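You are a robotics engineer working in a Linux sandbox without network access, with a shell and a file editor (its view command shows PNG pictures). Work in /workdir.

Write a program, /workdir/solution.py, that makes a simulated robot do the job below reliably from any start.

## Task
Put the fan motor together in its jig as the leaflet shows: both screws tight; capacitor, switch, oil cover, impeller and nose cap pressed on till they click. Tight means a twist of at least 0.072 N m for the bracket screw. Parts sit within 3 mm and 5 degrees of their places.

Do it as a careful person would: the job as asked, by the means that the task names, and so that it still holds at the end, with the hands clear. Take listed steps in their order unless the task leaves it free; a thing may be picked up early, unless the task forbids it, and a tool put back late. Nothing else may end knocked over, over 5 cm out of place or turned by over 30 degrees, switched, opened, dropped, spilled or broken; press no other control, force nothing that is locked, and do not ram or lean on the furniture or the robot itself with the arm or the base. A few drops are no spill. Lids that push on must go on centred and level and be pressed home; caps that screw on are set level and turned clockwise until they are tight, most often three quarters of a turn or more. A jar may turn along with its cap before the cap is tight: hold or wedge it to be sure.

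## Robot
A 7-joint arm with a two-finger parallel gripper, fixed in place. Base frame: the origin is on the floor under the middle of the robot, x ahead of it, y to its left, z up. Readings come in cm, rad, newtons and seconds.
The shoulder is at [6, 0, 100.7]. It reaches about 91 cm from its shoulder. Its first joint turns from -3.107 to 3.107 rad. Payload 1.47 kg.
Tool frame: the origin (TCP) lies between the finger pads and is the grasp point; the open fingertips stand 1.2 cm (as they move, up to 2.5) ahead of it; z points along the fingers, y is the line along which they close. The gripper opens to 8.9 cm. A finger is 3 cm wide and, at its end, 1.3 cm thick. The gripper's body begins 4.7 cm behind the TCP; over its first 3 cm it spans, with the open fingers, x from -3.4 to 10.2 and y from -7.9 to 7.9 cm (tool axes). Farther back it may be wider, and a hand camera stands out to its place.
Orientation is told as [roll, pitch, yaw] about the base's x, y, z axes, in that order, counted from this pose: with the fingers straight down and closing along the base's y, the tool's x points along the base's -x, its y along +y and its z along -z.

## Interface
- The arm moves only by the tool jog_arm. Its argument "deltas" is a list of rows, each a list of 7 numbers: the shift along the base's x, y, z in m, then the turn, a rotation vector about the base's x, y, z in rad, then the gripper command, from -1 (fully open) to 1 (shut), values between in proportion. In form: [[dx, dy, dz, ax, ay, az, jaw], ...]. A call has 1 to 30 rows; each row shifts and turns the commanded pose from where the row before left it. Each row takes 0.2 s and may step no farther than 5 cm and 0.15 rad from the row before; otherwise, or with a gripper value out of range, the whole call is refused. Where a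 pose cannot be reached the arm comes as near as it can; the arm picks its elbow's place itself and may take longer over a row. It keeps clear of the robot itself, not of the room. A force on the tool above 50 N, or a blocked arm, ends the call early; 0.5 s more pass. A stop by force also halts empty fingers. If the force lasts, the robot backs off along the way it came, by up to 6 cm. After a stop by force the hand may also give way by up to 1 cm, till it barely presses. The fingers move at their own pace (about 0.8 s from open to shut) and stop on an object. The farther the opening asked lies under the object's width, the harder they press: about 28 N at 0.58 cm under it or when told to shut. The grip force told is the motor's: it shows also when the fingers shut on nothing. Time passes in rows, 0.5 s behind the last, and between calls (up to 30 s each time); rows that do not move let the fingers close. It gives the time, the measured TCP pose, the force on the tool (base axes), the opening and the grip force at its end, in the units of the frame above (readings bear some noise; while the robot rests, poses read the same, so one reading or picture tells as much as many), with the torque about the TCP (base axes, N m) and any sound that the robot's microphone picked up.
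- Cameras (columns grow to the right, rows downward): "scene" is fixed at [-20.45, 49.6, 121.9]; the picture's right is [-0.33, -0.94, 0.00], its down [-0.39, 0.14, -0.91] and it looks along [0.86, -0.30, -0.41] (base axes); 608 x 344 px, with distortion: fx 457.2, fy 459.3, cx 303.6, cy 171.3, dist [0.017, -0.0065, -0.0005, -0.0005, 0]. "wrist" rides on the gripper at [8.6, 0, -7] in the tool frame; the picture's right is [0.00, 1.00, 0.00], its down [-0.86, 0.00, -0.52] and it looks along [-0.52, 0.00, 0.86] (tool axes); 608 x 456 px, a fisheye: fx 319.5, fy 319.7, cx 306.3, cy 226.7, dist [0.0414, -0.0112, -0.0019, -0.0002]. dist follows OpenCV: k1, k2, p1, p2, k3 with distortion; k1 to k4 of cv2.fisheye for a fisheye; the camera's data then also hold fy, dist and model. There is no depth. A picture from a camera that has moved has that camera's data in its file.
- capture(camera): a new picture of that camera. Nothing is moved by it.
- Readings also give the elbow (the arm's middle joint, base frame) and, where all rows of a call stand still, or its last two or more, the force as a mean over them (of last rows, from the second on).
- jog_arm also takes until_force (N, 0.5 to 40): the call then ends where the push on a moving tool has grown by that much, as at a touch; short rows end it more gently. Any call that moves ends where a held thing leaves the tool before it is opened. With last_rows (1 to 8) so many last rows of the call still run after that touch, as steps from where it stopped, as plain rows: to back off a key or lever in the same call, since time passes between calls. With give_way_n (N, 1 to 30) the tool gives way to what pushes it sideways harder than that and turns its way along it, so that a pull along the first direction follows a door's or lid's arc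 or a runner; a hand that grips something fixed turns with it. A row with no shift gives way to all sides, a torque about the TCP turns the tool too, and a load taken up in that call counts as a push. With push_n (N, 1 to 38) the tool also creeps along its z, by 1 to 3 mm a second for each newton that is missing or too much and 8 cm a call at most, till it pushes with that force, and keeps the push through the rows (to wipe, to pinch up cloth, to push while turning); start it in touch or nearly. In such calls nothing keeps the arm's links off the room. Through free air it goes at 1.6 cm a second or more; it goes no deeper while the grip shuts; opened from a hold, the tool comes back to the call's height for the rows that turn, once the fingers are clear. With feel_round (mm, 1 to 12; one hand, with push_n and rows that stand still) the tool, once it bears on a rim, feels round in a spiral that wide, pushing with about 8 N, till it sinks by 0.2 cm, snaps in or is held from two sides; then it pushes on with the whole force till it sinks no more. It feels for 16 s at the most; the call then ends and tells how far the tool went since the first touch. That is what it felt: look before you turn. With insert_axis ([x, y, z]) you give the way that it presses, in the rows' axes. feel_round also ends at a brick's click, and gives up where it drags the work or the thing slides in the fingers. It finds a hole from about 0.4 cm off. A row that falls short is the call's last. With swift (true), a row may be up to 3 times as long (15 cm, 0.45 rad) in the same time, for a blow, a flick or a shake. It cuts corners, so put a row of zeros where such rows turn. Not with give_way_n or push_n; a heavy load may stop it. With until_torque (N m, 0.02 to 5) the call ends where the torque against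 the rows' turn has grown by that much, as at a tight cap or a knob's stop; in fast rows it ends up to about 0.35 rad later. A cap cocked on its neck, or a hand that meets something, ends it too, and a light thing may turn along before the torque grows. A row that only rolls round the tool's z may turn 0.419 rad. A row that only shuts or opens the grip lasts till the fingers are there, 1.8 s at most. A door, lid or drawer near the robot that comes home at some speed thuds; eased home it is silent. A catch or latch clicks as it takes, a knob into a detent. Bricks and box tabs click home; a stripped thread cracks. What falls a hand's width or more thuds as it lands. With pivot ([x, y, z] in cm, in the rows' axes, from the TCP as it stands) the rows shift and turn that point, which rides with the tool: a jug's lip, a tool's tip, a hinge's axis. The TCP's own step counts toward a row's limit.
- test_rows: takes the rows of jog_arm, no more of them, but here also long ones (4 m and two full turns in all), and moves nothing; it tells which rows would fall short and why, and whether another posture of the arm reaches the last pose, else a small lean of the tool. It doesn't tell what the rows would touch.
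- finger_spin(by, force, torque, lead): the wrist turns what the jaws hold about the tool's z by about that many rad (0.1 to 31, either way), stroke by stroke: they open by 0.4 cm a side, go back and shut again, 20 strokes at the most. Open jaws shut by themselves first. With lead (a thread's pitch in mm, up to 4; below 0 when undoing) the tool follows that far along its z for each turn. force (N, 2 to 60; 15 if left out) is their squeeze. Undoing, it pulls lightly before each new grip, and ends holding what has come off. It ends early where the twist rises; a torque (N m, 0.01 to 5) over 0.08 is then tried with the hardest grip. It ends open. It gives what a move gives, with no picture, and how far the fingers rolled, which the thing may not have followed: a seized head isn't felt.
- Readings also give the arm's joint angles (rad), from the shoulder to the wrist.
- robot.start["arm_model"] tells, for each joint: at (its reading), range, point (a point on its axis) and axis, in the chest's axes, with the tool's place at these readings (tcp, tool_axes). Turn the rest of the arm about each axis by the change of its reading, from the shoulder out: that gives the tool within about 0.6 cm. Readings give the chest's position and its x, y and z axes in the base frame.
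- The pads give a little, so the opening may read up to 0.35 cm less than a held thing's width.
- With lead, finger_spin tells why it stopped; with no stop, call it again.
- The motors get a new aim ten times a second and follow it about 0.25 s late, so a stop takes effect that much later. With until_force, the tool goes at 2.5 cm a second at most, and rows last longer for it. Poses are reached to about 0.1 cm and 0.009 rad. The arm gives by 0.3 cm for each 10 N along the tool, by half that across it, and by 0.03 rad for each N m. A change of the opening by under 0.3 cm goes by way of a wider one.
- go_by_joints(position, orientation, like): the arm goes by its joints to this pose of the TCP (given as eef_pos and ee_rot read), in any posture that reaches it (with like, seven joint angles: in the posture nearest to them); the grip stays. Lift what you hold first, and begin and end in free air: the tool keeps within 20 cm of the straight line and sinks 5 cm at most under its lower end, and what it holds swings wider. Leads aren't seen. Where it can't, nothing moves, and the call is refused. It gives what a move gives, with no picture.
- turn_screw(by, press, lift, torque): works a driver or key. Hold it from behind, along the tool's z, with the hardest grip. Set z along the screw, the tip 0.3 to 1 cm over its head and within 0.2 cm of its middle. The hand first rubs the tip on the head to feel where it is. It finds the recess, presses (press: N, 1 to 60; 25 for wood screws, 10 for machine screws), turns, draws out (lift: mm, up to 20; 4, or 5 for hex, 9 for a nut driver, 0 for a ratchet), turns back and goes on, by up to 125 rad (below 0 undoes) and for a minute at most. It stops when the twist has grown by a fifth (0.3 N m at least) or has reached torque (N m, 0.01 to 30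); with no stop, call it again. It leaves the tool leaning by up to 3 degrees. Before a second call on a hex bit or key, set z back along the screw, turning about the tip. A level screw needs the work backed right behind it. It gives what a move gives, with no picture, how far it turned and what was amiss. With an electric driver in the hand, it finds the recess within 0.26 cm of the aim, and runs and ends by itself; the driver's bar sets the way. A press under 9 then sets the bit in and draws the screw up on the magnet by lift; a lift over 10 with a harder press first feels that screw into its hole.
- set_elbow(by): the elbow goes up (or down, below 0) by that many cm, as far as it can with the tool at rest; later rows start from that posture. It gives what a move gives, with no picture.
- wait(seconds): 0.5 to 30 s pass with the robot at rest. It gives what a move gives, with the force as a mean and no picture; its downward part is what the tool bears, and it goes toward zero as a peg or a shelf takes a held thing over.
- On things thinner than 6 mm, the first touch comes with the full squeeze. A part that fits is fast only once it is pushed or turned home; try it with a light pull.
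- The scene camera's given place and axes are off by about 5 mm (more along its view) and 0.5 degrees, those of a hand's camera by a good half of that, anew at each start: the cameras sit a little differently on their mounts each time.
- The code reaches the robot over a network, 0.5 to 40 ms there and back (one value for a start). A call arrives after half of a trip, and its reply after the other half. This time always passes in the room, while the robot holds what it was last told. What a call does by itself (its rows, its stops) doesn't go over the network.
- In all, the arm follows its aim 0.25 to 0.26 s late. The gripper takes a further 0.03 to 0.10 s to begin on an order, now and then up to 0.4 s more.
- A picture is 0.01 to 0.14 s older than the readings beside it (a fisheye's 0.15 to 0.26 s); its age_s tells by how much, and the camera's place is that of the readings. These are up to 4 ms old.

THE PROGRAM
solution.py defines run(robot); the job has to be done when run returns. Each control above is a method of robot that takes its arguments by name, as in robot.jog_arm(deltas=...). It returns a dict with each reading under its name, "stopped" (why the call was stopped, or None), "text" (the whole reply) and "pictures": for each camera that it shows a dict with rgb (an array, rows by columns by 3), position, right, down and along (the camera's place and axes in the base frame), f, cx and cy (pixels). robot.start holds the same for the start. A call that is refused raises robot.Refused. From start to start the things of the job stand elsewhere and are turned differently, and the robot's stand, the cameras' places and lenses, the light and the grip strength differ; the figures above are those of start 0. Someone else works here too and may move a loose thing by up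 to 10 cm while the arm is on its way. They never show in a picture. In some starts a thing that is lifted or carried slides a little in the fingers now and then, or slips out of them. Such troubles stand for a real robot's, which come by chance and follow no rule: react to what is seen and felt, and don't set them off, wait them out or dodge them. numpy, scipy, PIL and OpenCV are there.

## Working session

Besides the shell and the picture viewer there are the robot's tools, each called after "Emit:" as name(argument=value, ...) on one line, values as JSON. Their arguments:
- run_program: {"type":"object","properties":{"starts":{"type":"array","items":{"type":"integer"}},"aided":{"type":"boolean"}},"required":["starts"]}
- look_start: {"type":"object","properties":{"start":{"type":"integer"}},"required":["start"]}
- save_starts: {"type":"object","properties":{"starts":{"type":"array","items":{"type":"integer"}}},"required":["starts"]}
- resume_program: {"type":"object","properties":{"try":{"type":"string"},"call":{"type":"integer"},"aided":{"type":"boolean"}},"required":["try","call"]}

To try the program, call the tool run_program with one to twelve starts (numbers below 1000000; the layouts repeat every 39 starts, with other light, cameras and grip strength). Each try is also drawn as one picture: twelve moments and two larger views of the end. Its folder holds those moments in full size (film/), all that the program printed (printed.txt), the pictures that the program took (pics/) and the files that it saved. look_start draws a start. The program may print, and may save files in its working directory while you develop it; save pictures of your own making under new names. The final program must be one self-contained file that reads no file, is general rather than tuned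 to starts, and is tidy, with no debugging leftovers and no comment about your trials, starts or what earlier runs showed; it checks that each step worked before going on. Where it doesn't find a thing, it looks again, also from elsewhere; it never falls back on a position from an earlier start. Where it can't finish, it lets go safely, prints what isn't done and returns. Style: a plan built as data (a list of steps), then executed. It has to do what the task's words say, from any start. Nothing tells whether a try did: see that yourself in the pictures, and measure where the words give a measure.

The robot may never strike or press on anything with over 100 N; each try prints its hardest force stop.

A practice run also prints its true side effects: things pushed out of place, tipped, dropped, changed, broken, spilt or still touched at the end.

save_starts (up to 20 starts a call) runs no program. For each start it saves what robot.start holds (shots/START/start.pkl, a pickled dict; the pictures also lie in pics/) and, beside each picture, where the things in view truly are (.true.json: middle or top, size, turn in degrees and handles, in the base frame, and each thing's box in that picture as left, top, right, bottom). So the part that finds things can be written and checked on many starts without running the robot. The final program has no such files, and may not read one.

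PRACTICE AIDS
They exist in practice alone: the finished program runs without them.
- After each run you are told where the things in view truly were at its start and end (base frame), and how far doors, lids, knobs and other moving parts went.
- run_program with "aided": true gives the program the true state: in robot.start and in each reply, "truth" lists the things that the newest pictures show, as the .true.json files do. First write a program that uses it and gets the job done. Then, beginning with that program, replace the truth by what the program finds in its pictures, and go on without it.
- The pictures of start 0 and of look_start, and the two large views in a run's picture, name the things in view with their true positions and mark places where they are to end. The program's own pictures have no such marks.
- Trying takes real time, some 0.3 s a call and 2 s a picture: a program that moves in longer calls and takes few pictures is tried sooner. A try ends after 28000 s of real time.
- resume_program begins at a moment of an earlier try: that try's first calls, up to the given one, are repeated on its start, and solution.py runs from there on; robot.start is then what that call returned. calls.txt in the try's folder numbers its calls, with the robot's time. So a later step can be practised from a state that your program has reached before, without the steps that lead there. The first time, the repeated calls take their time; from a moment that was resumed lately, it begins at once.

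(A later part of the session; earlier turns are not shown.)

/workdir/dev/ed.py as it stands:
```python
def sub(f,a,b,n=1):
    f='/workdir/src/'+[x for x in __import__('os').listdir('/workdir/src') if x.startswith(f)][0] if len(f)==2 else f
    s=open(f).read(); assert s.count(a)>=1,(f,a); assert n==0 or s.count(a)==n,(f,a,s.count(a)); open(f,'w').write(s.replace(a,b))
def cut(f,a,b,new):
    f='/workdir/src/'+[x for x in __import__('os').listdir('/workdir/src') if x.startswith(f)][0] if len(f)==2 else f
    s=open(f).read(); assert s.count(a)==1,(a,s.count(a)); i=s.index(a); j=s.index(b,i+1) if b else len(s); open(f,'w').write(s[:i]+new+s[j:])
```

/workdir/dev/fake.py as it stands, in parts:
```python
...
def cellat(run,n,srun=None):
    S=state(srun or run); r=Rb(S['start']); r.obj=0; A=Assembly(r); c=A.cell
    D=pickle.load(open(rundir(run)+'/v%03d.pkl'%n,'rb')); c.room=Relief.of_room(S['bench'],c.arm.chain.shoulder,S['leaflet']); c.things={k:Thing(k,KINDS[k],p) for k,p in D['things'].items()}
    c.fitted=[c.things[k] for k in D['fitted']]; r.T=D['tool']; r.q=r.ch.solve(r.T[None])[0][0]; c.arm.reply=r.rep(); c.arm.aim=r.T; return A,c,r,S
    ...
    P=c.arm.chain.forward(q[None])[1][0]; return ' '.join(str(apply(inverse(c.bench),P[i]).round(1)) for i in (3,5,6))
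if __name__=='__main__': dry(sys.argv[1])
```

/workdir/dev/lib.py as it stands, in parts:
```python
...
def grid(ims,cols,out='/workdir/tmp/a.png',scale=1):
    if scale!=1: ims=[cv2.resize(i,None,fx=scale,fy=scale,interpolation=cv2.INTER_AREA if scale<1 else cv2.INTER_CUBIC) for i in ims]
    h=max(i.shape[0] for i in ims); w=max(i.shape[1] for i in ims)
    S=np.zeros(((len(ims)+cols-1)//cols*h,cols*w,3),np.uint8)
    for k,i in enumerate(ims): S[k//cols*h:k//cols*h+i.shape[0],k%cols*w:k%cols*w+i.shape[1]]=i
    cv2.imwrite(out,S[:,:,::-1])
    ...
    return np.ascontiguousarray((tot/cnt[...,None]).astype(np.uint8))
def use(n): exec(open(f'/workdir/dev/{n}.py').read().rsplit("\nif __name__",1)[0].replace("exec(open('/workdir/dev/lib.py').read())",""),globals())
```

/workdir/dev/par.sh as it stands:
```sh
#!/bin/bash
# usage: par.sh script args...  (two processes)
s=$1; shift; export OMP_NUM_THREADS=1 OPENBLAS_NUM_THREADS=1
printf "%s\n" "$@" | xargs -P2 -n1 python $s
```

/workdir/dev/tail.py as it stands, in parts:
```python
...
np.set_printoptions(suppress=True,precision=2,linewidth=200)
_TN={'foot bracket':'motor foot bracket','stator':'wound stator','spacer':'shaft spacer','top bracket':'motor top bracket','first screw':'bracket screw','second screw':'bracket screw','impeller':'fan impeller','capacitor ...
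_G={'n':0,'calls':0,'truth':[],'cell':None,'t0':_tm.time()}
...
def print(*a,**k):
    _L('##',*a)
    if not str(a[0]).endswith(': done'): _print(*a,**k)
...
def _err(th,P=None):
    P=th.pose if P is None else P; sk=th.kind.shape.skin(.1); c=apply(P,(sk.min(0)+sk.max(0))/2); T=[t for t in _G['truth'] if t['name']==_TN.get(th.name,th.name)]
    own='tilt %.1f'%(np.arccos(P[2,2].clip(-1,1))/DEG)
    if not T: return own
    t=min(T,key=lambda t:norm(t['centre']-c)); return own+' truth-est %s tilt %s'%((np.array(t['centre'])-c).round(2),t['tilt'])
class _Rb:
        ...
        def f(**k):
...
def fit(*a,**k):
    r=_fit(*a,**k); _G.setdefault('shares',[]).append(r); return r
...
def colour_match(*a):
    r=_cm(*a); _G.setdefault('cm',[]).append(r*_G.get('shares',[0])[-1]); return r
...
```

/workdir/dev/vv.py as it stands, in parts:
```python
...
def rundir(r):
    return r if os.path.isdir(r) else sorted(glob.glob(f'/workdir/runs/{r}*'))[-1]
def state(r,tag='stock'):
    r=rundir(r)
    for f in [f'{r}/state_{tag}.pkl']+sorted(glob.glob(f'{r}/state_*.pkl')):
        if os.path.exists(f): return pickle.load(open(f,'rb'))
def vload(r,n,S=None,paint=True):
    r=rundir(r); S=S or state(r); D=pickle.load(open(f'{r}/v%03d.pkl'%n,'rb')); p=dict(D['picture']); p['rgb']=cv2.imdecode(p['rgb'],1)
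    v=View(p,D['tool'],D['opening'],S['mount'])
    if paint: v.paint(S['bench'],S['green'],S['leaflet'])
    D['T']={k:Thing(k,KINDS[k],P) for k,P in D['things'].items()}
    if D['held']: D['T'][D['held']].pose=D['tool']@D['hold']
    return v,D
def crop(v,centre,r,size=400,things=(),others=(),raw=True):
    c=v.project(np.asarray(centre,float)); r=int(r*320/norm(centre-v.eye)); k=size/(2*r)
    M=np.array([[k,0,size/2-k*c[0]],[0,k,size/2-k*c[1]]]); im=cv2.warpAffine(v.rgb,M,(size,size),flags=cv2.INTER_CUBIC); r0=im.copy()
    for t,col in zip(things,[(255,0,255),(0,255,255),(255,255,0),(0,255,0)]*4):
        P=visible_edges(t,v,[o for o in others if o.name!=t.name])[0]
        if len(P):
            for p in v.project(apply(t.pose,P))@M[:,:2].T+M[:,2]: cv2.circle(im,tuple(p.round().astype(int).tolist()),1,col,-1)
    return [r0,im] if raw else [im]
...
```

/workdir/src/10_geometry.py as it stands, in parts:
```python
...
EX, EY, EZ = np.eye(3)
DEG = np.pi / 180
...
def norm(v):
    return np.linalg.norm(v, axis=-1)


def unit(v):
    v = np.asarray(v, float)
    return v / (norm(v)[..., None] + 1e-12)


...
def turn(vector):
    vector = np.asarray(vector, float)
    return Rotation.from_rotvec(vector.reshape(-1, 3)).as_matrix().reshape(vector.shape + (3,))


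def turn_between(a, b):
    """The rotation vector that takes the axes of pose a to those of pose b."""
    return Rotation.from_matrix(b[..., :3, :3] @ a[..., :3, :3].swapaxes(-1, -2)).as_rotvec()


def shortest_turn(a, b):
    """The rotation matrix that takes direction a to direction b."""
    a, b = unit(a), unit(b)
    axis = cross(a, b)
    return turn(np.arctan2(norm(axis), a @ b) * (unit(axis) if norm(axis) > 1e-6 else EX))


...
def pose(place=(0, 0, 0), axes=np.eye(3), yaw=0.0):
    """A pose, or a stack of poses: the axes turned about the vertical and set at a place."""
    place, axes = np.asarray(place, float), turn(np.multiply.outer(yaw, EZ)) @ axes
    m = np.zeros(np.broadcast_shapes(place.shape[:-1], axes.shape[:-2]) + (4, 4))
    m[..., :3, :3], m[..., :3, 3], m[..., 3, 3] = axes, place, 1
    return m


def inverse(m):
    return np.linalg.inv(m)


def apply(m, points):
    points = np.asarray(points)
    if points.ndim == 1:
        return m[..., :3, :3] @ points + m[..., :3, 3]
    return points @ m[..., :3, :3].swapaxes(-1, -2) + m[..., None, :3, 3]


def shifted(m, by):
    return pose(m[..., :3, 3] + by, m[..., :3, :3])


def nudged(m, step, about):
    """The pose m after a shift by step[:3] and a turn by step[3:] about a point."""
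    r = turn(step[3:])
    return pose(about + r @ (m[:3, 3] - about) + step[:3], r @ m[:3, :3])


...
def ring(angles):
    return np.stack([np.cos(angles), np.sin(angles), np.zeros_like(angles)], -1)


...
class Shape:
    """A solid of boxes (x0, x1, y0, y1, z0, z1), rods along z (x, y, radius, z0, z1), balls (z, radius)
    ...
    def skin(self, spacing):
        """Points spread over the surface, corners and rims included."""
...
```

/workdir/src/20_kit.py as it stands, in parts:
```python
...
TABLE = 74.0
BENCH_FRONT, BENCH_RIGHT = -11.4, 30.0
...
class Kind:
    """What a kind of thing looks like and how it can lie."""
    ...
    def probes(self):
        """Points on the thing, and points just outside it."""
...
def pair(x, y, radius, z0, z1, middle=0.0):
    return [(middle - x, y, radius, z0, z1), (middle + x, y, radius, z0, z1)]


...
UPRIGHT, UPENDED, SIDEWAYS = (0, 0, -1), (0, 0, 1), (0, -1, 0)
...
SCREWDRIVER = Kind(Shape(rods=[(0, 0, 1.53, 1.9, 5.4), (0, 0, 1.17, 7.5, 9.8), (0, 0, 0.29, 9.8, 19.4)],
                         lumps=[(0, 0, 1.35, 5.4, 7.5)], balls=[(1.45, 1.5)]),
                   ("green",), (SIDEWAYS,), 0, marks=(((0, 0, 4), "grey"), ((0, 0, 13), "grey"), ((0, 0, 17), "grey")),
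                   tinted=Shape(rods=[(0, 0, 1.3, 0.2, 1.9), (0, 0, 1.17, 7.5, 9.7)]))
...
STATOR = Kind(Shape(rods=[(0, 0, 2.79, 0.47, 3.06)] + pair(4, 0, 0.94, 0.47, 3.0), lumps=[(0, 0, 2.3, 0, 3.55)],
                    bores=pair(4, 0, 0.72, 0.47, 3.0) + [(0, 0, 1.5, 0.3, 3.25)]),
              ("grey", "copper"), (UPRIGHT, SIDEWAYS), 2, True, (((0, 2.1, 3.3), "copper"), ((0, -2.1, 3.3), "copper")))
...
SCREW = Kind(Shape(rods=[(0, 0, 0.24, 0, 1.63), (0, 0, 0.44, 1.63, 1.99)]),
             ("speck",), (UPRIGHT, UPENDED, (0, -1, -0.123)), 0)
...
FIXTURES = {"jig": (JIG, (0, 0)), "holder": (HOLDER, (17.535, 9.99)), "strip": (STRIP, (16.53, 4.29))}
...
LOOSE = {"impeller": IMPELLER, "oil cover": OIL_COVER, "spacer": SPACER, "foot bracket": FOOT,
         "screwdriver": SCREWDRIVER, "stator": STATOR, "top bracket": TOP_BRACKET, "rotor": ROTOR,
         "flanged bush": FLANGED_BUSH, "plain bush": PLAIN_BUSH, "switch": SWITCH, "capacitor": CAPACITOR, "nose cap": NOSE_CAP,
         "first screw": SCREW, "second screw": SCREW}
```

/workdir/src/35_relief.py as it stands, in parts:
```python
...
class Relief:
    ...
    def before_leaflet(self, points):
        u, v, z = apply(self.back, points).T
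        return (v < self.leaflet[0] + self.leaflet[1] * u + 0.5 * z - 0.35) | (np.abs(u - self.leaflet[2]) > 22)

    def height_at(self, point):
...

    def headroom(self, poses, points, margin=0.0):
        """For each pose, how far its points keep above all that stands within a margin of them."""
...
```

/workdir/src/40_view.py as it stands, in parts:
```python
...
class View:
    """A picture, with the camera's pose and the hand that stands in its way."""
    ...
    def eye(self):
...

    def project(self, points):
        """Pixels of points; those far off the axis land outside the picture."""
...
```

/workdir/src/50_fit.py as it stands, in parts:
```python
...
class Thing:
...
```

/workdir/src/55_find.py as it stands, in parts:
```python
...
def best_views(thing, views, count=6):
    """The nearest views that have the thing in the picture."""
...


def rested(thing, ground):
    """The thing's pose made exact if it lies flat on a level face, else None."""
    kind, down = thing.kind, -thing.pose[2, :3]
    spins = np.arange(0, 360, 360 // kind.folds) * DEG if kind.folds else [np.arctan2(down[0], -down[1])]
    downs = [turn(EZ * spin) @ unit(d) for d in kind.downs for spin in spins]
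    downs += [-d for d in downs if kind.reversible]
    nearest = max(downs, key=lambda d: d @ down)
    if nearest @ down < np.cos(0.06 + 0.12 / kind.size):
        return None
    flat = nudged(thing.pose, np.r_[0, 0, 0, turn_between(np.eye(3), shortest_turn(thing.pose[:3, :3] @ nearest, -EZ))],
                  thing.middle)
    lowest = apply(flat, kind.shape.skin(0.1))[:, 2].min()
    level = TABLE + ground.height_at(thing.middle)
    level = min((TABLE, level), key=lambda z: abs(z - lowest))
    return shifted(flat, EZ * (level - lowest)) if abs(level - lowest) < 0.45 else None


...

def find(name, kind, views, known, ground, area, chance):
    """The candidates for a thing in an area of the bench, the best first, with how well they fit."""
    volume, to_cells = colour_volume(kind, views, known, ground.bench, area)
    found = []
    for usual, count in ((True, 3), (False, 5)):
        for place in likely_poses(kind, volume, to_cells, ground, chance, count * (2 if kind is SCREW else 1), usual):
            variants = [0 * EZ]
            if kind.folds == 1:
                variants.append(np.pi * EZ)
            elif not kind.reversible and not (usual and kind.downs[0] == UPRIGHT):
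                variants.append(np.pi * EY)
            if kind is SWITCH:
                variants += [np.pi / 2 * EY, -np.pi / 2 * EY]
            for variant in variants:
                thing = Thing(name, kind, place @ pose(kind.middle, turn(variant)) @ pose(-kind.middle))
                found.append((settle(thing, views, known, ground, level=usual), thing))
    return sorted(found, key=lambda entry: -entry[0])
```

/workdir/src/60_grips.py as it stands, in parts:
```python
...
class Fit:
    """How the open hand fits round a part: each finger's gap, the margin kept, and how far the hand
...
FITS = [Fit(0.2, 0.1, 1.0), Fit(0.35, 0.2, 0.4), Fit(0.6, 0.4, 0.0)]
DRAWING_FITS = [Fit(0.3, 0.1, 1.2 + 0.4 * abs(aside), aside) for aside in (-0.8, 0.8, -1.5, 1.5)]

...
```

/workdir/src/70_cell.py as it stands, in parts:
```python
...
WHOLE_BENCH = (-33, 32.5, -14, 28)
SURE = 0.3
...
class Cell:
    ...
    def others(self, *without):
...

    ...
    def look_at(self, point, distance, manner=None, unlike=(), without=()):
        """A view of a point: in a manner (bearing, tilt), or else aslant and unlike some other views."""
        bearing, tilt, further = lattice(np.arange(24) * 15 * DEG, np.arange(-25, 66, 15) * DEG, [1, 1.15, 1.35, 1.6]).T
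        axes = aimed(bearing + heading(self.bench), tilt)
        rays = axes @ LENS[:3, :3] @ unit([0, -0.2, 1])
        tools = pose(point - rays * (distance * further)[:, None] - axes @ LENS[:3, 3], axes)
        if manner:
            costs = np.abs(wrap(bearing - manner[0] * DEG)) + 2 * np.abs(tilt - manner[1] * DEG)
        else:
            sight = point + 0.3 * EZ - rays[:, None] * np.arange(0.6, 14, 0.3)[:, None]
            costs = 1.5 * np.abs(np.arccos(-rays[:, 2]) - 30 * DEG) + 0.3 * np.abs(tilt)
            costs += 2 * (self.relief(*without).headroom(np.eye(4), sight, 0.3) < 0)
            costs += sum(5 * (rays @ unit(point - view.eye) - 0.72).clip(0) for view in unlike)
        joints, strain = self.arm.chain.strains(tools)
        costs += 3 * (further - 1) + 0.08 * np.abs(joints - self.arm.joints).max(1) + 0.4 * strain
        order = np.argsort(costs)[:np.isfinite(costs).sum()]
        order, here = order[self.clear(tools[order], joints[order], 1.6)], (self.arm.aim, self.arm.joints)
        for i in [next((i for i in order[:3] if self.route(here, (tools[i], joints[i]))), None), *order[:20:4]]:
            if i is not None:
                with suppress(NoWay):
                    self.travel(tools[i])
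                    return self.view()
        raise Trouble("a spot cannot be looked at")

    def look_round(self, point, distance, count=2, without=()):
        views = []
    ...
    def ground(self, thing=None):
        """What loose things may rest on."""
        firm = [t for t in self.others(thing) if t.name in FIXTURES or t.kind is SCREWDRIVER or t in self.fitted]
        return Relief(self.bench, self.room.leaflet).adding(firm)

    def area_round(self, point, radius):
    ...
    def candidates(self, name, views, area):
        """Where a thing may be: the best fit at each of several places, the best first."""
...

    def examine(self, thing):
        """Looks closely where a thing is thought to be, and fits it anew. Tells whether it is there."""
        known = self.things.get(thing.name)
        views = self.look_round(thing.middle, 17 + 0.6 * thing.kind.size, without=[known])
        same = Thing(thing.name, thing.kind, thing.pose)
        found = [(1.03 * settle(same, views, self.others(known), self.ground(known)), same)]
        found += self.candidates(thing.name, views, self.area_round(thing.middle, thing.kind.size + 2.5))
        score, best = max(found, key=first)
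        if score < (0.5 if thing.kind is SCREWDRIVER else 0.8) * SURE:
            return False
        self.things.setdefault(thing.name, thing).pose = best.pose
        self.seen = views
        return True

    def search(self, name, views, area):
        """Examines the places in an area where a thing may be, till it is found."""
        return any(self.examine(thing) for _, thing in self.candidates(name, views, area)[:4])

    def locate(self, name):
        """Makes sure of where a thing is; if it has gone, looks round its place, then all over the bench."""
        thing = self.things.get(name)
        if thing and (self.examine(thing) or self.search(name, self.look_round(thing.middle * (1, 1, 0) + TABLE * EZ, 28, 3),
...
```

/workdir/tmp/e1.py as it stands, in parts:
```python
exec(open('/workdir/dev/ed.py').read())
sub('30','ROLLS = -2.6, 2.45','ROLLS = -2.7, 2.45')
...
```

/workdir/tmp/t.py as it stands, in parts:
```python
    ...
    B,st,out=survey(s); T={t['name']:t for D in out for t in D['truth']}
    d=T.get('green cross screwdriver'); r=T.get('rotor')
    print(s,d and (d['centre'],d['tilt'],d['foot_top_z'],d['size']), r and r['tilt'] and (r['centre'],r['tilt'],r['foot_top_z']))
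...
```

View /workdir/tmp/a.png

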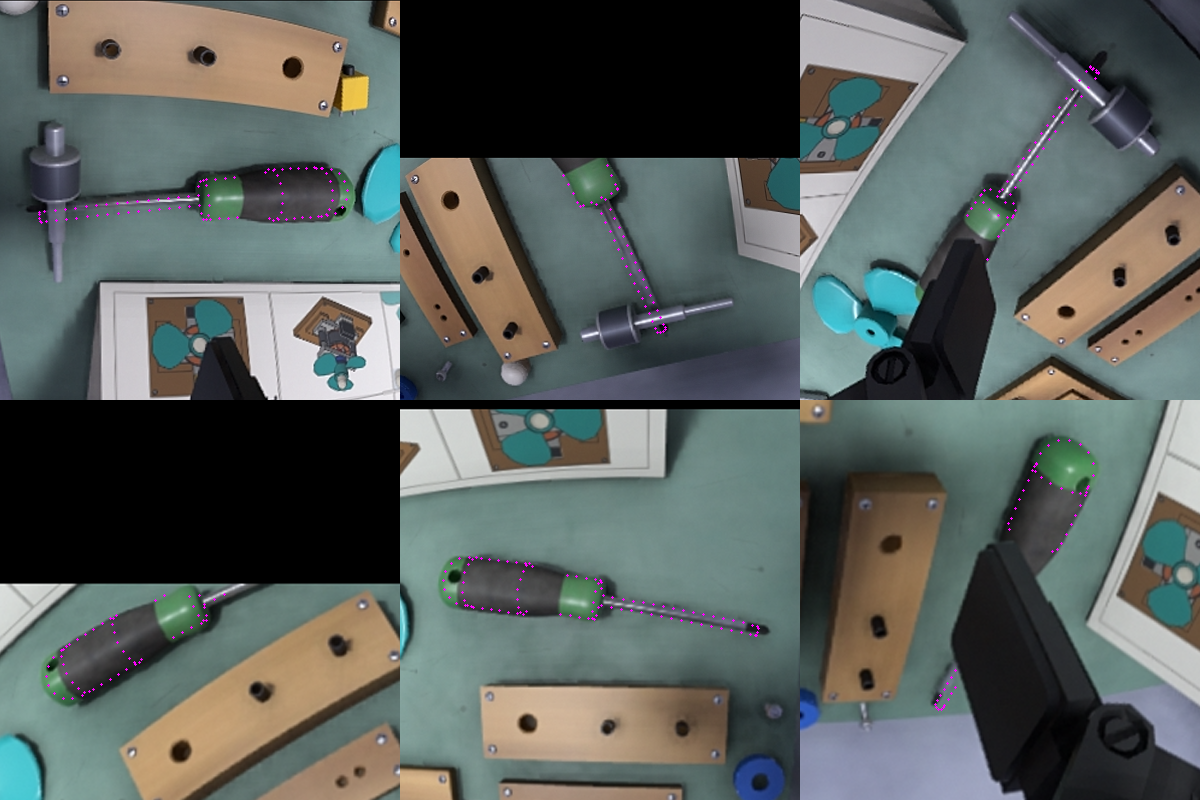

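```bash
cd /workdir; python - <<'E'
exec(open('/workdir/dev/ed.py').read())
sub('70','if t.name in FIXTURES or t.kind is SCREWDRIVER or t in self.fitted]','if t.name in FIXTURES or t in self.fitted]')
E
cat > dev/redet.py <<'E'
# redet.py run:name:v1,v2[:radius]  -> re-run the close look on saved views
exec(open('/workdir/dev/lib.py').read()); use('vv'); use('fake')
TN={'foot bracket':'motor foot bracket','stator':'wound stator','spacer':'shaft spacer','top bracket':'motor top bracket','first screw':'bracket screw','second screw':'bracket screw','impeller':'fan impeller','capacitor':'run capacitor','switch':'speed switch','screwdriver':'green cross screwdriver'}
def err(th,truth):
    sk=th.kind.shape.skin(.1); c=apply(th.pose,(sk.min(0)+sk.max(0))/2); T=[t for t in truth if t['name']==TN.get(th.name,th.name)]
    own='tilt %.1f'%(np.arccos(th.pose[2,2].clip(-1,1))/DEG)
    if not T: return own
    t=min(T,key=lambda t:norm(t['centre']-c)); return own+' te %s tilt %s'%((np.array(t['centre'])-c).round(2),t['tilt'])
def redet(run,name,ns,top=3,stock=False):
    A,c,r,S=cellat(run,ns[-1]); c.green=S['green']; VD=[vload(run,n,S) for n in ns]; views=[v for v,_ in VD]; truth=[t for _,D in VD for t in D['truth']]
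    T=[t for t in truth if t['name']==TN.get(name,name)]; old=c.things.get(name)
    spot=min(T,key=lambda t:norm(views[-1].project(np.array(t['centre']))-(304,170)))['centre']
    F=find(name,LOOSE[name],views,c.others(old),c.ground(old),WHOLE_BENCH if stock else c.area_round(np.array(spot),LOOSE[name].size+2.5),c.chance)
    print(run,name,ns,' | '.join('%.2f %s'%(s,err(t,truth)) for s,t in F[:top])); return F,views,c
if __name__=='__main__':
    a=sys.argv[1].split(':'); ns=[int(x) for x in a[2].split(',')] if '-' not in a[2] else list(range(int(a[2].split('-')[0]),int(a[2].split('-')[1])+1)); redet(a[0],a[1].replace('_',' '),ns,stock=len(ns)>6)
E
dev/par.sh dev/redet.py 039_start40:rotor:2-13 039_start40:rotor:16,17 039_start40:rotor:80,81 039_start40:rotor:99,100; for r in 039_start47 039_start57 039_start42 035_start5 037_start7 037_start8; do grep 'examine.*screw ' runs/$r/log.txt | sed "s/^/$r/" | cut -c1-150; done
```

```text
039_start40 rotor [16, 17] 0.21 tilt 98.9 te [0.01 0.17 0.19] tilt 90 | 0.17 tilt 81.2 te [ 0.22 -0.27 -0.65] tilt 90 | 0.12 tilt 84.0 te [ 2.19  2.2  -0.17] tilt 90
039_start40 rotor [80, 81] 0.20 tilt 81.1 te [ 0.13 -0.25 -0.53] tilt 90 | 0.14 tilt 98.9 te [3.38 3.64 0.19] tilt 90 | 0.10 tilt 43.9 te [ 1.68 -0.33 -2.5 ] tilt 90
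039_start40 rotor [2, 3, 4, 5, 6, 7, 8, 9, 10, 11, 12, 13] 0.14 tilt 0.0 te [ 45.27 -18.03  -4.  ] tilt 90 | 0.13 tilt 90.0 te [ 35.82 -35.96  -0.05] tilt 90 | 0.12 tilt 90.0 te [18.26  7.93 -0.05] tilt 90
039_start40 rotor [99, 100] 0.29 tilt 90.0 te [-0.08 -0.07 -0.05] tilt 90 | 0.13 tilt 90.0 te [ 1.98  2.02 -0.05] tilt 90 | 0.07 tilt 90.0 te [-1.67 -1.88 -0.05] tilt 90
039_start47  [48] examine second screw v15 True 0.36 [16.21  6.18  1.27] tilt 0.0 truth-est [ 0.04 -0.03  0.01] tilt 0
039_start47  [469] examine first screw v94 False 0.18 [-4.   -6.73  1.27] tilt 0.0 truth-est [0.07 0.01 0.  ] tilt 0
039_start47  [484] examine first screw v99 True 0.25 [-4.29 -6.78  1.25] tilt 37.6 truth-est [ 0.44 -0.25 -0.03] tilt 0
039_start47  [671] examine first screw v106 False 0.11 [-4.28  0.62  7.92] tilt 0.3 truth-est [ 6.87  6.01 -7.35] tilt 81
039_start47  [686] examine first screw v111 True 0.27 [-3.51  9.53  0.39] tilt 83.0 truth-est [-0.05 -0.01 -0.06] tilt 81
039_start47  [721] examine first screw v118 True 0.36 [-3.47  9.54  0.39] tilt 83.0 truth-est [-0.07  0.02 -0.06] tilt 81
039_start47  [747] examine first screw v123 True 0.29 [-12.92   2.69   0.39] tilt 83.0 truth-est [-0.03  0.02 -0.06] tilt 81
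039_start47  [933] examine second screw v130 True 0.35 [16.22  6.21  1.27] tilt 0.0 truth-est [ 0.02 -0.04  0.01] tilt 0
039_start47  [1071] examine second screw v136 True 0.27 [-13.01   2.61   1.27] tilt 0.0 truth-est [0.03 0.03 0.  ] tilt 0
039_start57  [45] examine first screw v15 True 0.41 [-5.17  4.78  2.47] tilt 0.0 truth-est [0.04 0.06 0.01] tilt 0
039_start57  [51] examine second screw v17 True 0.40 [27.91 11.04  1.27] tilt 0.0 truth-est [ 0.02 -0.08  0.01] tilt 0
039_start57  [446] examine first screw v85 True 0.39 [-5.17  4.8   2.47] tilt 0.0 truth-est [0.02 0.05 0.01] tilt 0
039_start57  [581] examine second screw v92 True 0.41 [27.92 11.06  1.27] tilt 0.0 truth-est [-0.01 -0.09  0.01] tilt 0
039_start42  [45] examine second screw v15 False 0.12 [29.03  4.75  1.27] tilt 0.0 truth-est [0.05 0.04 0.01] tilt 0
039_start42  [51] examine second screw v17 False 0.16 [-8.74 24.69  1.  ] tilt 54.4 truth-est [-4.36 -3.27  0.16] tilt 0
039_start42  [57] examine second screw v19 False 0.24 [-5.47 24.78  0.76] tilt 159.2 truth-est [-6.8  -0.72 -0.01] tilt 0
039_start42  [63] examine second screw v21 False 0.24 [-3.46 24.75  0.74] tilt 40.2 truth-est [-8.2   0.45  0.47] tilt 0
039_start42  [439] examine first screw v94 True 0.36 [-9.66 19.38  1.27] tilt 0.0 truth-est [-0.03  0.04  0.01] tilt 0
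039_start42  [708] examine second screw v114 True 0.24 [29.03  4.8   1.27] tilt 0.0 truth-est [0.01 0.   0.01] tilt 0
035_start5  [50] examine second screw v15 True 0.47 [ 22.83 -10.8    1.32] tilt 3.7 truth-est [ 0.05  0.09 -0.05] tilt 0
035_start5  [533] examine first screw v90 True 0.34 [18.42 -1.21  1.27] tilt 0.0 truth-est [-0.01 -0.02  0.  ] tilt 0
035_start5  [762] examine second screw v103 True 0.49 [ 22.83 -10.77   1.27] tilt 0.0 truth-est [0.03 0.04 0.  ] tilt 0
037_start7  [44] examine first screw v15 True 0.28 [14.93 -4.65  1.27] tilt 0.0 truth-est [ 0.11 -0.04  0.  ] tilt 0
037_start7  [50] examine second screw v17 True 0.32 [ 11.49 -10.83   1.27] tilt 0.0 truth-est [ 0.11 -0.01  0.  ] tilt 0
037_start7  [607] examine first screw v93 True 0.28 [14.93 -4.55  1.3 ] tilt 2.2 truth-est [ 0.03 -0.11 -0.03] tilt 0
037_start8  [47] examine first screw v15 True 0.40 [16.19  6.2   1.27] tilt 0.0 truth-est [ 0.04 -0.04  0.  ] tilt 0
```

```bash
cd /workdir; cat > tmp/t.py <<'E'
exec(open('/workdir/dev/lib.py').read()); use('redet')
ims=[]
for run,ns in (('039_start47',(93,94)),('039_start47',(98,99)),('039_start42',(14,15)),('039_start42',(113,114)),('039_start57',(84,85)),('039_start47',(110,111))):
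    S=state(run); VD=[vload(run,n,S) for n in ns]; T=[t for _,D in VD for t in D['truth'] if t['name']=='bracket screw']
    t=min(T,key=lambda t:norm(VD[1][0].project(np.array(t['centre']))-(304,170)))
    F,views,c=redet(run,'first screw' if run!='039_start42' else 'second screw',ns)
    th=min(F,key=lambda e:norm(apply(e[1].pose,(0,0,1))-t['centre'])+abs(np.arccos(e[1].pose[2,2].clip(-1,1))/DEG-t['tilt'])/50)
    o=c.others(c.things.get(th[1].name)); print('  true',round(th[0],2),'cm',colour_match(th[1],views,o).round(2))
    for v in views:
        ims+=crop(v,np.array(t['centre']),1.8,150,[th[1]],raw=True)
        w=View.__new__(View); w.__dict__=dict(v.__dict__); w.rgb=(np.dstack([v.colours['speck'],v.colours['bench'],v.colours['grey']]).clip(0,1)*255).astype(np.uint8); ims+=crop(w,np.array(t['centre']),1.8,150,raw=False)
grid(ims,6)
E
python tmp/t.py
```

```text
Traceback (most recent call last):
  File "/workdir/tmp/t.py", line 1, in <module>
    exec(open('/workdir/dev/lib.py').read()); use('redet')
                                              ~~~^^^^^^^^^
  File "<string>", line 23, in use
  File "<string>", line 2
    ; use('vv'); use('fake')
    ^
SyntaxError: invalid syntax
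```

View /workdir/tmp/a.png

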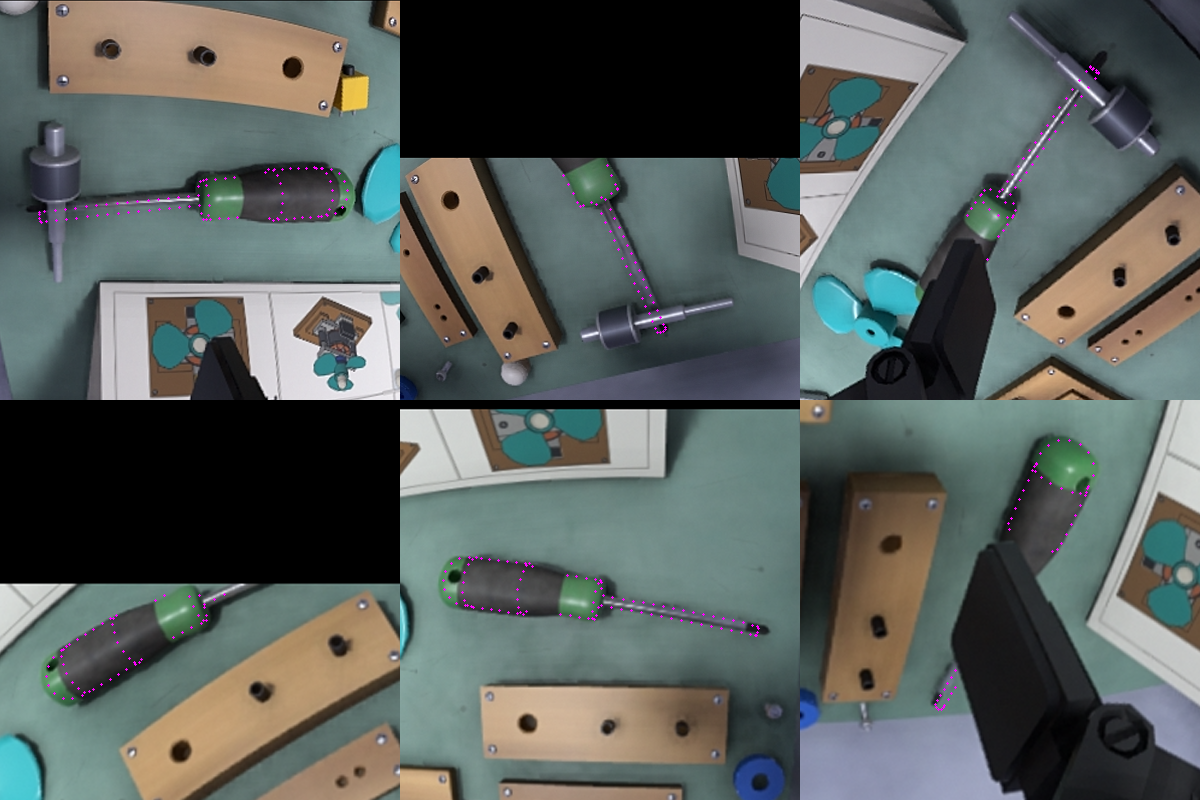

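```bash
cd /workdir; sed -i "2s/; use('vv')/\nuse('vv')/" dev/redet.py; python tmp/t.py
```

```text
039_start47 first screw (93, 94) 0.17 tilt 71.5 te [ 0.42 -0.56 -0.71] tilt 0 | 0.17 tilt 11.0 te [ 0.17 -0.18 -0.85] tilt 0 | 0.15 tilt 51.0 te [-0.24  0.25 -0.71] tilt 0
  true 0.08 cm 0.51
039_start47 first screw (98, 99) 0.30 tilt 19.1 te [ 0.3  -0.08  0.04] tilt 0 | 0.23 tilt 0.0 te [-0.11  0.17  0.  ] tilt 0 | 0.18 tilt 0.0 te [ 0.33 -0.18  0.  ] tilt 0
  true 0.23 cm 0.56
039_start42 second screw (14, 15) 0.13 tilt 130.2 te [ 0.4  -0.24  0.12] tilt 0 | 0.11 tilt 151.5 te [ 0.09 -0.26 -0.03] tilt 0 | 0.11 tilt 48.1 te [-0.16  0.23  0.7 ] tilt 0
  true 0.08 cm 0.33
039_start42 second screw (113, 114) 0.25 tilt 0.0 te [0.01 0.   0.01] tilt 0 | 0.20 tilt 17.6 te [-0.44  0.03  0.53] tilt 0 | 0.15 tilt 15.9 te [-0.29 -0.19  0.55] tilt 0
  true 0.25 cm 0.54
039_start57 first screw (84, 85) 0.36 tilt 0.0 te [0.02 0.05 0.01] tilt 0 | 0.29 tilt 0.0 te [0.01 0.03 0.01] tilt 0 | 0.22 tilt 9.6 te [ 0.15  0.01 -0.13] tilt 0
  true 0.29 cm 0.59
039_start47 first screw (110, 111) 0.27 tilt 83.0 te [-0.04 -0.02 -0.06] tilt 81 | 0.17 tilt 150.2 te [ 0.32  0.43 -0.69] tilt 81 | 0.17 tilt 0.0 te [ 0.32  0.65 -0.69] tilt 81
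  true 0.27 cm 0.55
```

View /workdir/tmp/a.png

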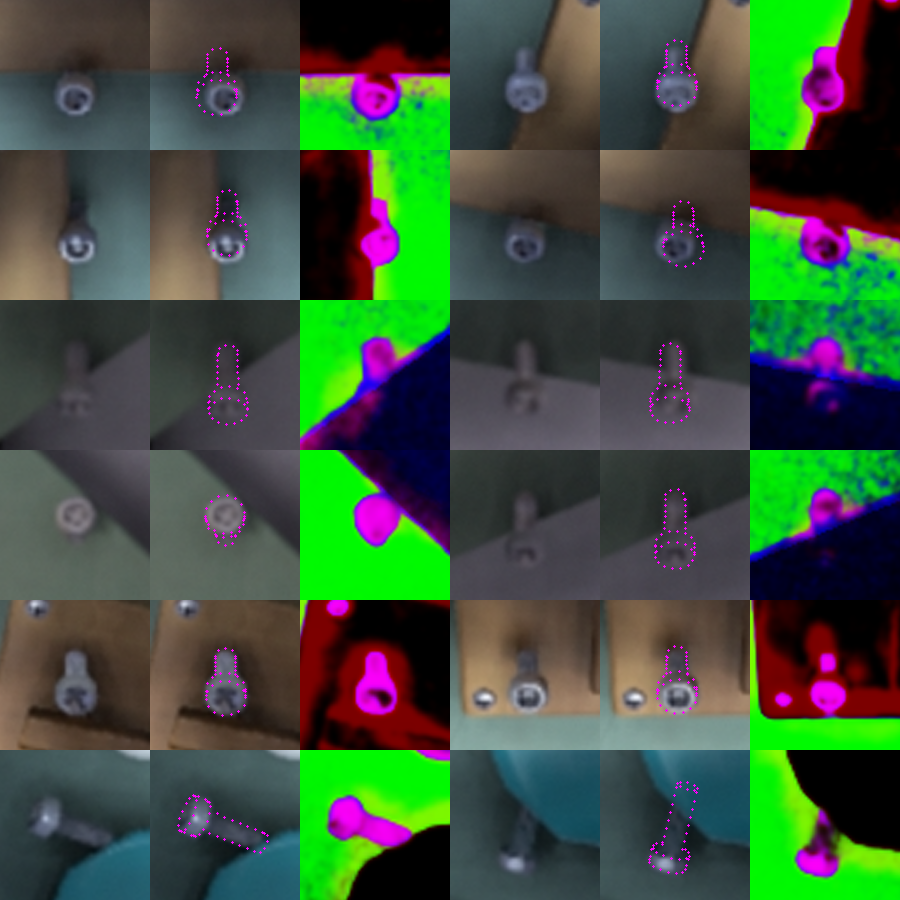

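```bash
cd /workdir; python - <<'E'
exec(open('/workdir/dev/ed.py').read())
cut('55','def rested(thing, ground):','def find(name,','''def resting_poses(thing, ground):
    """The poses near a thing's own in which it lies at rest on a level face."""
    kind, down = thing.kind, -thing.pose[2, :3]
    spins = np.arange(0, 360, 360 // kind.folds) * DEG if kind.folds else [np.arctan2(down[0], -down[1])]
    downs = np.array([turn(EZ * spin) @ unit(d) for d in kind.downs for spin in spins])
    downs = np.unique(np.r_[downs, -downs if kind.reversible else downs].round(5) + 0, axis=0)
    for near in downs[downs @ down > np.cos(0.2 + 0.2 / kind.size)]:
        righting = turn_between(np.eye(3), shortest_turn(thing.pose[:3, :3] @ near, -EZ))
        flat = nudged(thing.pose, np.r_[0, 0, 0, righting], thing.middle)
        lowest = apply(flat, kind.shape.skin(0.1))[:, 2].min()
        level = min((TABLE, TABLE + ground.height_at(thing.middle)), key=lambda z: abs(z - lowest))
        if abs(level - lowest) < 0.4 + 0.1 * kind.size:
            yield shifted(flat, EZ * (level - lowest))


def propped(thing, others, ground):
    """Is there anything that a thing could lean on?"""
    points = apply(thing.pose, thing.kind.shape.skin(0.3))
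    near = [apply(other.pose, other.kind.shape.skin(0.3)) for other in others
            if norm(other.middle - thing.middle) < other.kind.size + thing.kind.size]
    touching = near and np.isfinite(cKDTree(points).query(np.concatenate(near), distance_upper_bound=0.4)[0]).any()
    return touching or not ground.before_leaflet(points).all()


def settle(thing, views, others, ground, reaches=(3, 2, 2, 1.5, 1, 1), level=False):
    """Fits a loose thing to the views, at rest on its support where they allow it. Returns how well it fits."""
    kind, views, others = thing.kind, best_views(thing, views), [other for other in others if other is not thing]
    share = fit([thing], views, others, (0.5, 0.5, 0.3, 0, 0, 0.3) if level else (0.5, 0.5, 0.3, 0.25, 0.25, 0.3), reaches)
    trials = [(share * (0.88 if kind is not SCREW and propped(thing, others, ground) else 0.55), thing.pose)]
    for place in resting_poses(thing, ground):
        flat = Thing(thing.name, kind, place)
        trials.append((fit([flat], views, others, (0.5, 0.5, 0, 0, 0, 0.3), (3, 1.5, 1)) + 0.05, flat.pose))
    share, thing.pose = max(trials, key=first)
    sunk = ground.headroom(thing.pose, kind.probes[0] * 0.7 + kind.middle * 0.3)
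    odd = kind.downs[0] == UPRIGHT and not kind.reversible and thing.pose[2, 2] < -0.5
    possible = -0.3 < sunk < 0.4 + 0.3 * kind.size and ground.before_leaflet(thing.middle)
    return share * colour_match(thing, views, others) * (1 if possible else 0.4) * (1 - 0.15 * odd)


''')
sub('55','''                found.append((settle(thing, views, known, ground, level=usual), thing))
    return sorted(found, key=lambda entry: -entry[0])''','''                found.append((settle(thing, views, known, ground, level=usual), thing))
    for attempt in range(12):
        found.sort(key=first, reverse=True)
        if not found or found[0][0] > 0.45:
            break
        near = found[attempt % min(3, len(found))][1]
        shake = chance.normal(0, [0.1 + 0.06 * kind.size] * 3 + [0.15] * 3)
        thing = Thing(name, kind, nudged(near.pose, shake, near.middle))
        found.append((settle(thing, views, known, ground), thing))
    return sorted(found, key=first, reverse=True)''')
sub('70','''            costs += sum(5 * (rays''','''            u, v, _ = apply(inverse(self.bench), point - rays * (point[2] + 1.5 - TABLE) / rays[:, 2:].clip(None, -0.1)).T
            costs += 0.8 * (np.maximum(u - BENCH_RIGHT, BENCH_FRONT - v) + 1).clip(0, 1.5)
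            costs += sum(5 * (rays''')
cut('70','    def examine(self, thing):','    def search(','''    def examine(self, thing):
        """Looks closely where a thing is thought to be, from more sides while in doubt, and fits it anew.
        Tells whether it is there."""
        known, best = self.things.get(thing.name), thing
        distance = 13 + 1.2 * thing.kind.size
        views = self.look_round(thing.middle, distance, 1 + (thing.kind is SCREW), [known])
        while len(views) < 4:
            views.append(self.look_at(best.middle, distance, unlike=views, without=[known]))
            same = Thing(thing.name, thing.kind, best.pose)
            found = [(1.03 * settle(same, views, self.others(known), self.ground(known)), same)]
            found += self.candidates(thing.name, views, self.area_round(thing.middle, thing.kind.size + 2.5))
            score, best = max(found, key=first)
            if not 0.3 * SURE < score < SURE:
                break
        if score < (0.5 if thing.kind is SCREWDRIVER else 0.65) * SURE:
            return False
        self.things.setdefault(thing.name, thing).pose = best.pose
        self.seen = views
        return True

''')
sub('60','DRAWING_FITS = [Fit(0.3, 0.1, 1.2 + 0.4 * abs(aside), aside)','DRAWING_FITS = [Fit(0.3, 0.1, 3.0 + 0.4 * abs(aside), aside)')
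E
cat > dev/regress.py <<'E'
exec(open('/workdir/dev/lib.py').read())
use('redet')
import re
run=sys.argv[1]; seen={}; out=[]
for l in open(rundir(run)+'/log.txt'):
    m=re.search(r'examine (.*) v(\d+) (True|False) ([\d.]+)',l)
    if not m: continue
    name,n=m[1],int(m[2]); seen[name]=seen.get(name,0)+1
    if seen[name]>4: continue
    A,c,r,S=cellat(run,n); VD=[vload(run,k,S) for k in (n-1,n)]; views=[v for v,_ in VD]; truth=[t for _,D in VD for t in D['truth']]
    spot=apply(c.bench,np.array(re.search(r'[\d.]+ \[(.*?)\]',l[l.index('examine'):])[1].split(),float)); old=c.things.get(name); t0=time.time()
    F=find(name,LOOSE[name],views,c.others(old),c.ground(old),c.area_round(spot,LOOSE[name].size+2.5),c.chance)
    s,t=F[0]; e=err(t,truth); mm=re.search(r'tilt ([\d.]+) te \[(.*)\] tilt (\d+)',e)
    good=mm and norm(np.array(mm[2].split(),float))<.22 and abs(float(mm[1])-int(mm[3]))<3.5
    out.append('%s%.2f'%(name[:3],s) if good else '\n   BAD %s v%d %.2f(was %s) %s\n   '%(name,n,s,m[4],e))
print(run,' '.join(out).replace('0.','.'))
E
time dev/par.sh dev/regress.py 039_start40 039_start42 039_start47 039_start57 035_start5 037_start7 037_start8 037_start18
```

```text
039_start40 sta.34 rot.32 rot.33 rot.33 rot.25 foo.49 swi.42 swi.51 cap.49 cap.46 pla.63 sta.24
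039_start42 
   BAD second screw v15 .12(was .12) tilt 83.0 te [-.04  .72  .64] tilt 0
    
   BAD second screw v17 .17(was .16) tilt .0 te [-5.51 -2.25  .  ] tilt 0
    
   BAD second screw v19 .14(was .24) tilt .0 te [-5.68 -1.82  .  ] tilt 0
    
   BAD second screw v21 .14(was .24) tilt .0 te [-5.7  -1.82  .  ] tilt 0
    foo.40 swi.38 swi.36 cap.43 cap.33 cap.35 pla.56 sta.24 rot.30 spa.61 top.45 fir.32 fla.54 oil.45 imp.49 nos.50
039_start47 sec.34 foo.49 swi.51 swi.42 cap.42 cap.36 pla.54 sta.31 rot.41 spa.52 top.40 top.48 top.51 top.47 fir.13 fir.22 
   BAD first screw v106 .12(was .11) tilt .0 te [11.05  6.44 -1.89] tilt 81
    fir.28 imp.47 sec.33 sec.30 fla.46 oil.58 
   BAD impeller v157 .54(was .56) tilt .0 te [ .39 -1.32  .01] tilt 0
    nos.42
039_start57 fir.39 sec.36 foo.44 swi.31 swi.52 swi.47 cap.50 pla.64 sta.21 rot.38 spa.55 top.64 fir.36 sec.39 fla.59 
   BAD flanged bush v102 .03(was .04) tilt .0 te [ 8.77 -8.18 -1.25] tilt 0
    fla.59 oil.56 
   BAD impeller v121 .50(was .55) tilt .0 te [ 1.28 -.33  .01] tilt 0
    nos.50
035_start5 sec.46 foo.49 swi.43 swi.51 cap.42 rot.35 cap.39 cap.42 pla.62 sta.33 rot.41 spa.64 top.62 fir.32 sec.53 fla.63 oil.63 
   BAD impeller v128 .59(was .56) tilt .0 te [ .5  -1.27  .01] tilt 0
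    nos.52
037_start7 fir.28 sec.31 foo.35 swi.29 cap.31 cap.29 cap.29 cap.36 pla.48 sta.22 rot.24 spa.44 spa.56 top.29 top.43 fir.29
037_start8 fir.40 foo.45 swi.48 swi.51 swi.49 swi.50
037_start18 fir.35 sec.42 foo.50 swi.25 cap.53 pla.67 sta.31 rot.44 spa.55 top.61 fir.38
real	1m55.757s
user	3m26.667s
sys	0m11.602s
```

```bash
cd /workdir; cat > tmp/t.py <<'E'
exec(open('/workdir/dev/lib.py').read()); use('redet')
import re
ims=[]
for run in ('039_start57','037_start7'):
    n=int(re.search(r'examine stator v(\d+)',open(rundir(run)+'/log.txt').read())[1])
    F,views,c=redet(run,'stator',(n-1,n),1); th=F[0][1]; o=c.others(c.things.get('stator'))
    print('cm',colour_match(th,views,o).round(2),'share',fit([th],views,o,(.01,)*6,(1,)))
    ims+=crop(views[0],th.middle,5.5,330,[th],raw=True)+crop(views[1],th.middle,5.5,330,[th],raw=False)
grid(ims,3)
E
python tmp/t.py
```

```text
039_start57 stator (56, 57) 0.31 tilt 0.0 te [0.03 0.08 0.02] tilt 0
cm 0.78 share 0.35351575180434125
037_start7 stator (56, 57) 0.22 tilt 0.0 te [ 0.11 -0.28  0.03] tilt 0
cm 0.75 share 0.24014484980334974
```

View /workdir/tmp/a.png

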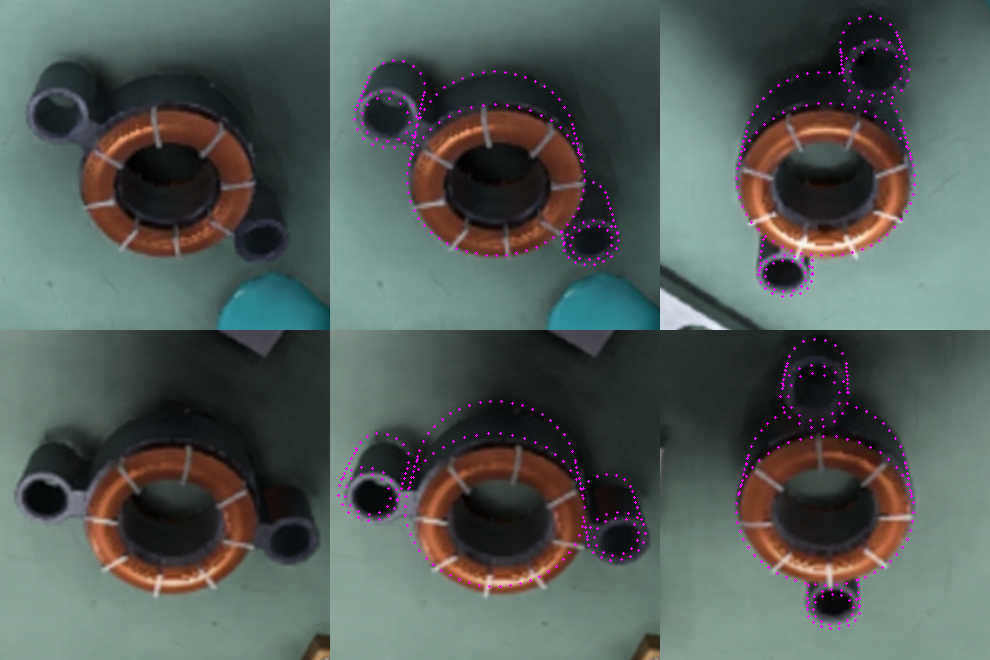

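```bash
cd /workdir; cat > tmp/t.py <<'E'
exec(open('/workdir/dev/lib.py').read()); use('redet')
import re
data=[]
for run in ('039_start57','037_start7','039_start42','039_start47','039_start40','035_start5','037_start18'):
    n=int(re.findall(r'examine stator v(\d+)',open(rundir(run)+'/log.txt').read())[-1]); S=state(run); VD=[vload(run,k,S) for k in (n-1,n)]
    t=[t for _,D in VD for t in D['truth'] if t['name']=='wound stator'][0]; P=VD[1][1]['T'].get('stator')
    data.append(([v for v,_ in VD],pose((*t['centre'][:2],74),yaw=t['yaw']*DEG),[x for k,x in VD[1][1]['T'].items() if k!='stator']))
def test(ro,ri,z,body=2.79,low=True):
    sh=Shape(rods=pair(4,0,.94,.47,3.0)+[(0,0,body,.47,2.9)]*low,lumps=[(0,0,body-.1,.47,2.9)]+[(x,y,.3,0,3.55) for x,y,_ in 2.15*ring(np.arange(8)*45*DEG)],bores=pair(4,0,.72,.47,3.0)+[(0,0,ro,z,z),(0,0,ri,z,z)])
    K=Kind(sh,STATOR.colours,STATOR.downs,2,True,STATOR.marks); r=[]
    for views,P,o in data:
        th=Thing('s',K,P); s=fit([th],views,o,(.5,.5,0,0,0,.3),(3,2,1.5,1,1)); r.append((s,norm((th.pose-P)[:3,3]),colour_match(th,views,o)))
    r=np.array(r); print(ro,ri,z,body,low,'share',r[:,0].mean().round(3),r[:,0].min().round(2),'err',r[:,1].round(2),'cm',r[:,2].mean().round(2))
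for ro,ri,z in ((2.7,1.6,3.05),(2.62,1.6,3.05),(2.78,1.6,3.05),(2.7,1.52,3.05),(2.7,1.68,3.05),(2.7,1.6,2.95),(2.7,1.6,3.15)): test(ro,ri,z,low=False)
test(2.7,1.6,3.05)
E
python tmp/t.py
```

```text
2.7 1.6 3.05 2.79 False share 0.324 0.29 err [0.01 0.02 0.05 0.05 0.03 0.04 0.05] cm 0.66
2.62 1.6 3.05 2.79 False share 0.349 0.31 err [0.02 0.02 0.04 0.06 0.03 0.03 0.03] cm 0.68
2.78 1.6 3.05 2.79 False share 0.361 0.27 err [0.02 0.05 0.01 0.07 0.05 0.04 0.03] cm 0.67
2.7 1.52 3.05 2.79 False share 0.365 0.31 err [0.04 0.06 0.05 0.06 0.01 0.02 0.02] cm 0.66
2.7 1.68 3.05 2.79 False share 0.327 0.28 err [0.03 0.01 0.03 0.07 0.02 0.04 0.04] cm 0.66
2.7 1.6 2.95 2.79 False share 0.343 0.29 err [0.01 0.03 0.04 0.05 0.02 0.02 0.02] cm 0.66
2.7 1.6 3.15 2.79 False share 0.369 0.3 err [0.04 0.03 0.04 0.05 0.05 0.05 0.03] cm 0.66
2.7 1.6 3.05 2.79 True share 0.329 0.29 err [0.02 0.03 0.03 0.06 0.01 0.03 0.05] cm 0.69
```

```bash
cd /workdir; sed -i '/^for ro,ri,z in/,$d' tmp/t.py; cat >> tmp/t.py <<'E'
for ro,ri,z in ((2.6,1.52,3.15),(2.72,1.52,3.15),(2.66,1.45,3.15),(2.66,1.55,3.25),(2.56,1.55,3.25),(2.8,1.55,3.1)): test(ro,ri,z,low=False)
test(2.64,1.52,3.17)
E
python tmp/t.py
```

```text
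2.6 1.52 3.15 2.79 False share 0.369 0.28 err [0.02 0.03 0.03 0.04 0.02 0.02 0.  ] cm 0.68
2.72 1.52 3.15 2.79 False share 0.37 0.33 err [0.02 0.06 0.03 0.05 0.02 0.   0.01] cm 0.66
2.66 1.45 3.15 2.79 False share 0.37 0.29 err [0.04 0.05 0.03 0.07 0.05 0.04 0.02] cm 0.68
2.66 1.55 3.25 2.79 False share 0.443 0.32 err [0.03 0.02 0.05 0.06 0.04 0.03 0.02] cm 0.68
2.56 1.55 3.25 2.79 False share 0.3 0.26 err [0.02 0.06 0.02 0.05 0.04 0.04 0.01] cm 0.68
2.8 1.55 3.1 2.79 False share 0.392 0.31 err [0.02 0.06 0.02 0.07 0.04 0.03 0.02] cm 0.66
2.64 1.52 3.17 2.79 True share 0.371 0.3 err [0.03 0.04 0.03 0.06 0.04 0.03 0.03] cm 0.69
```

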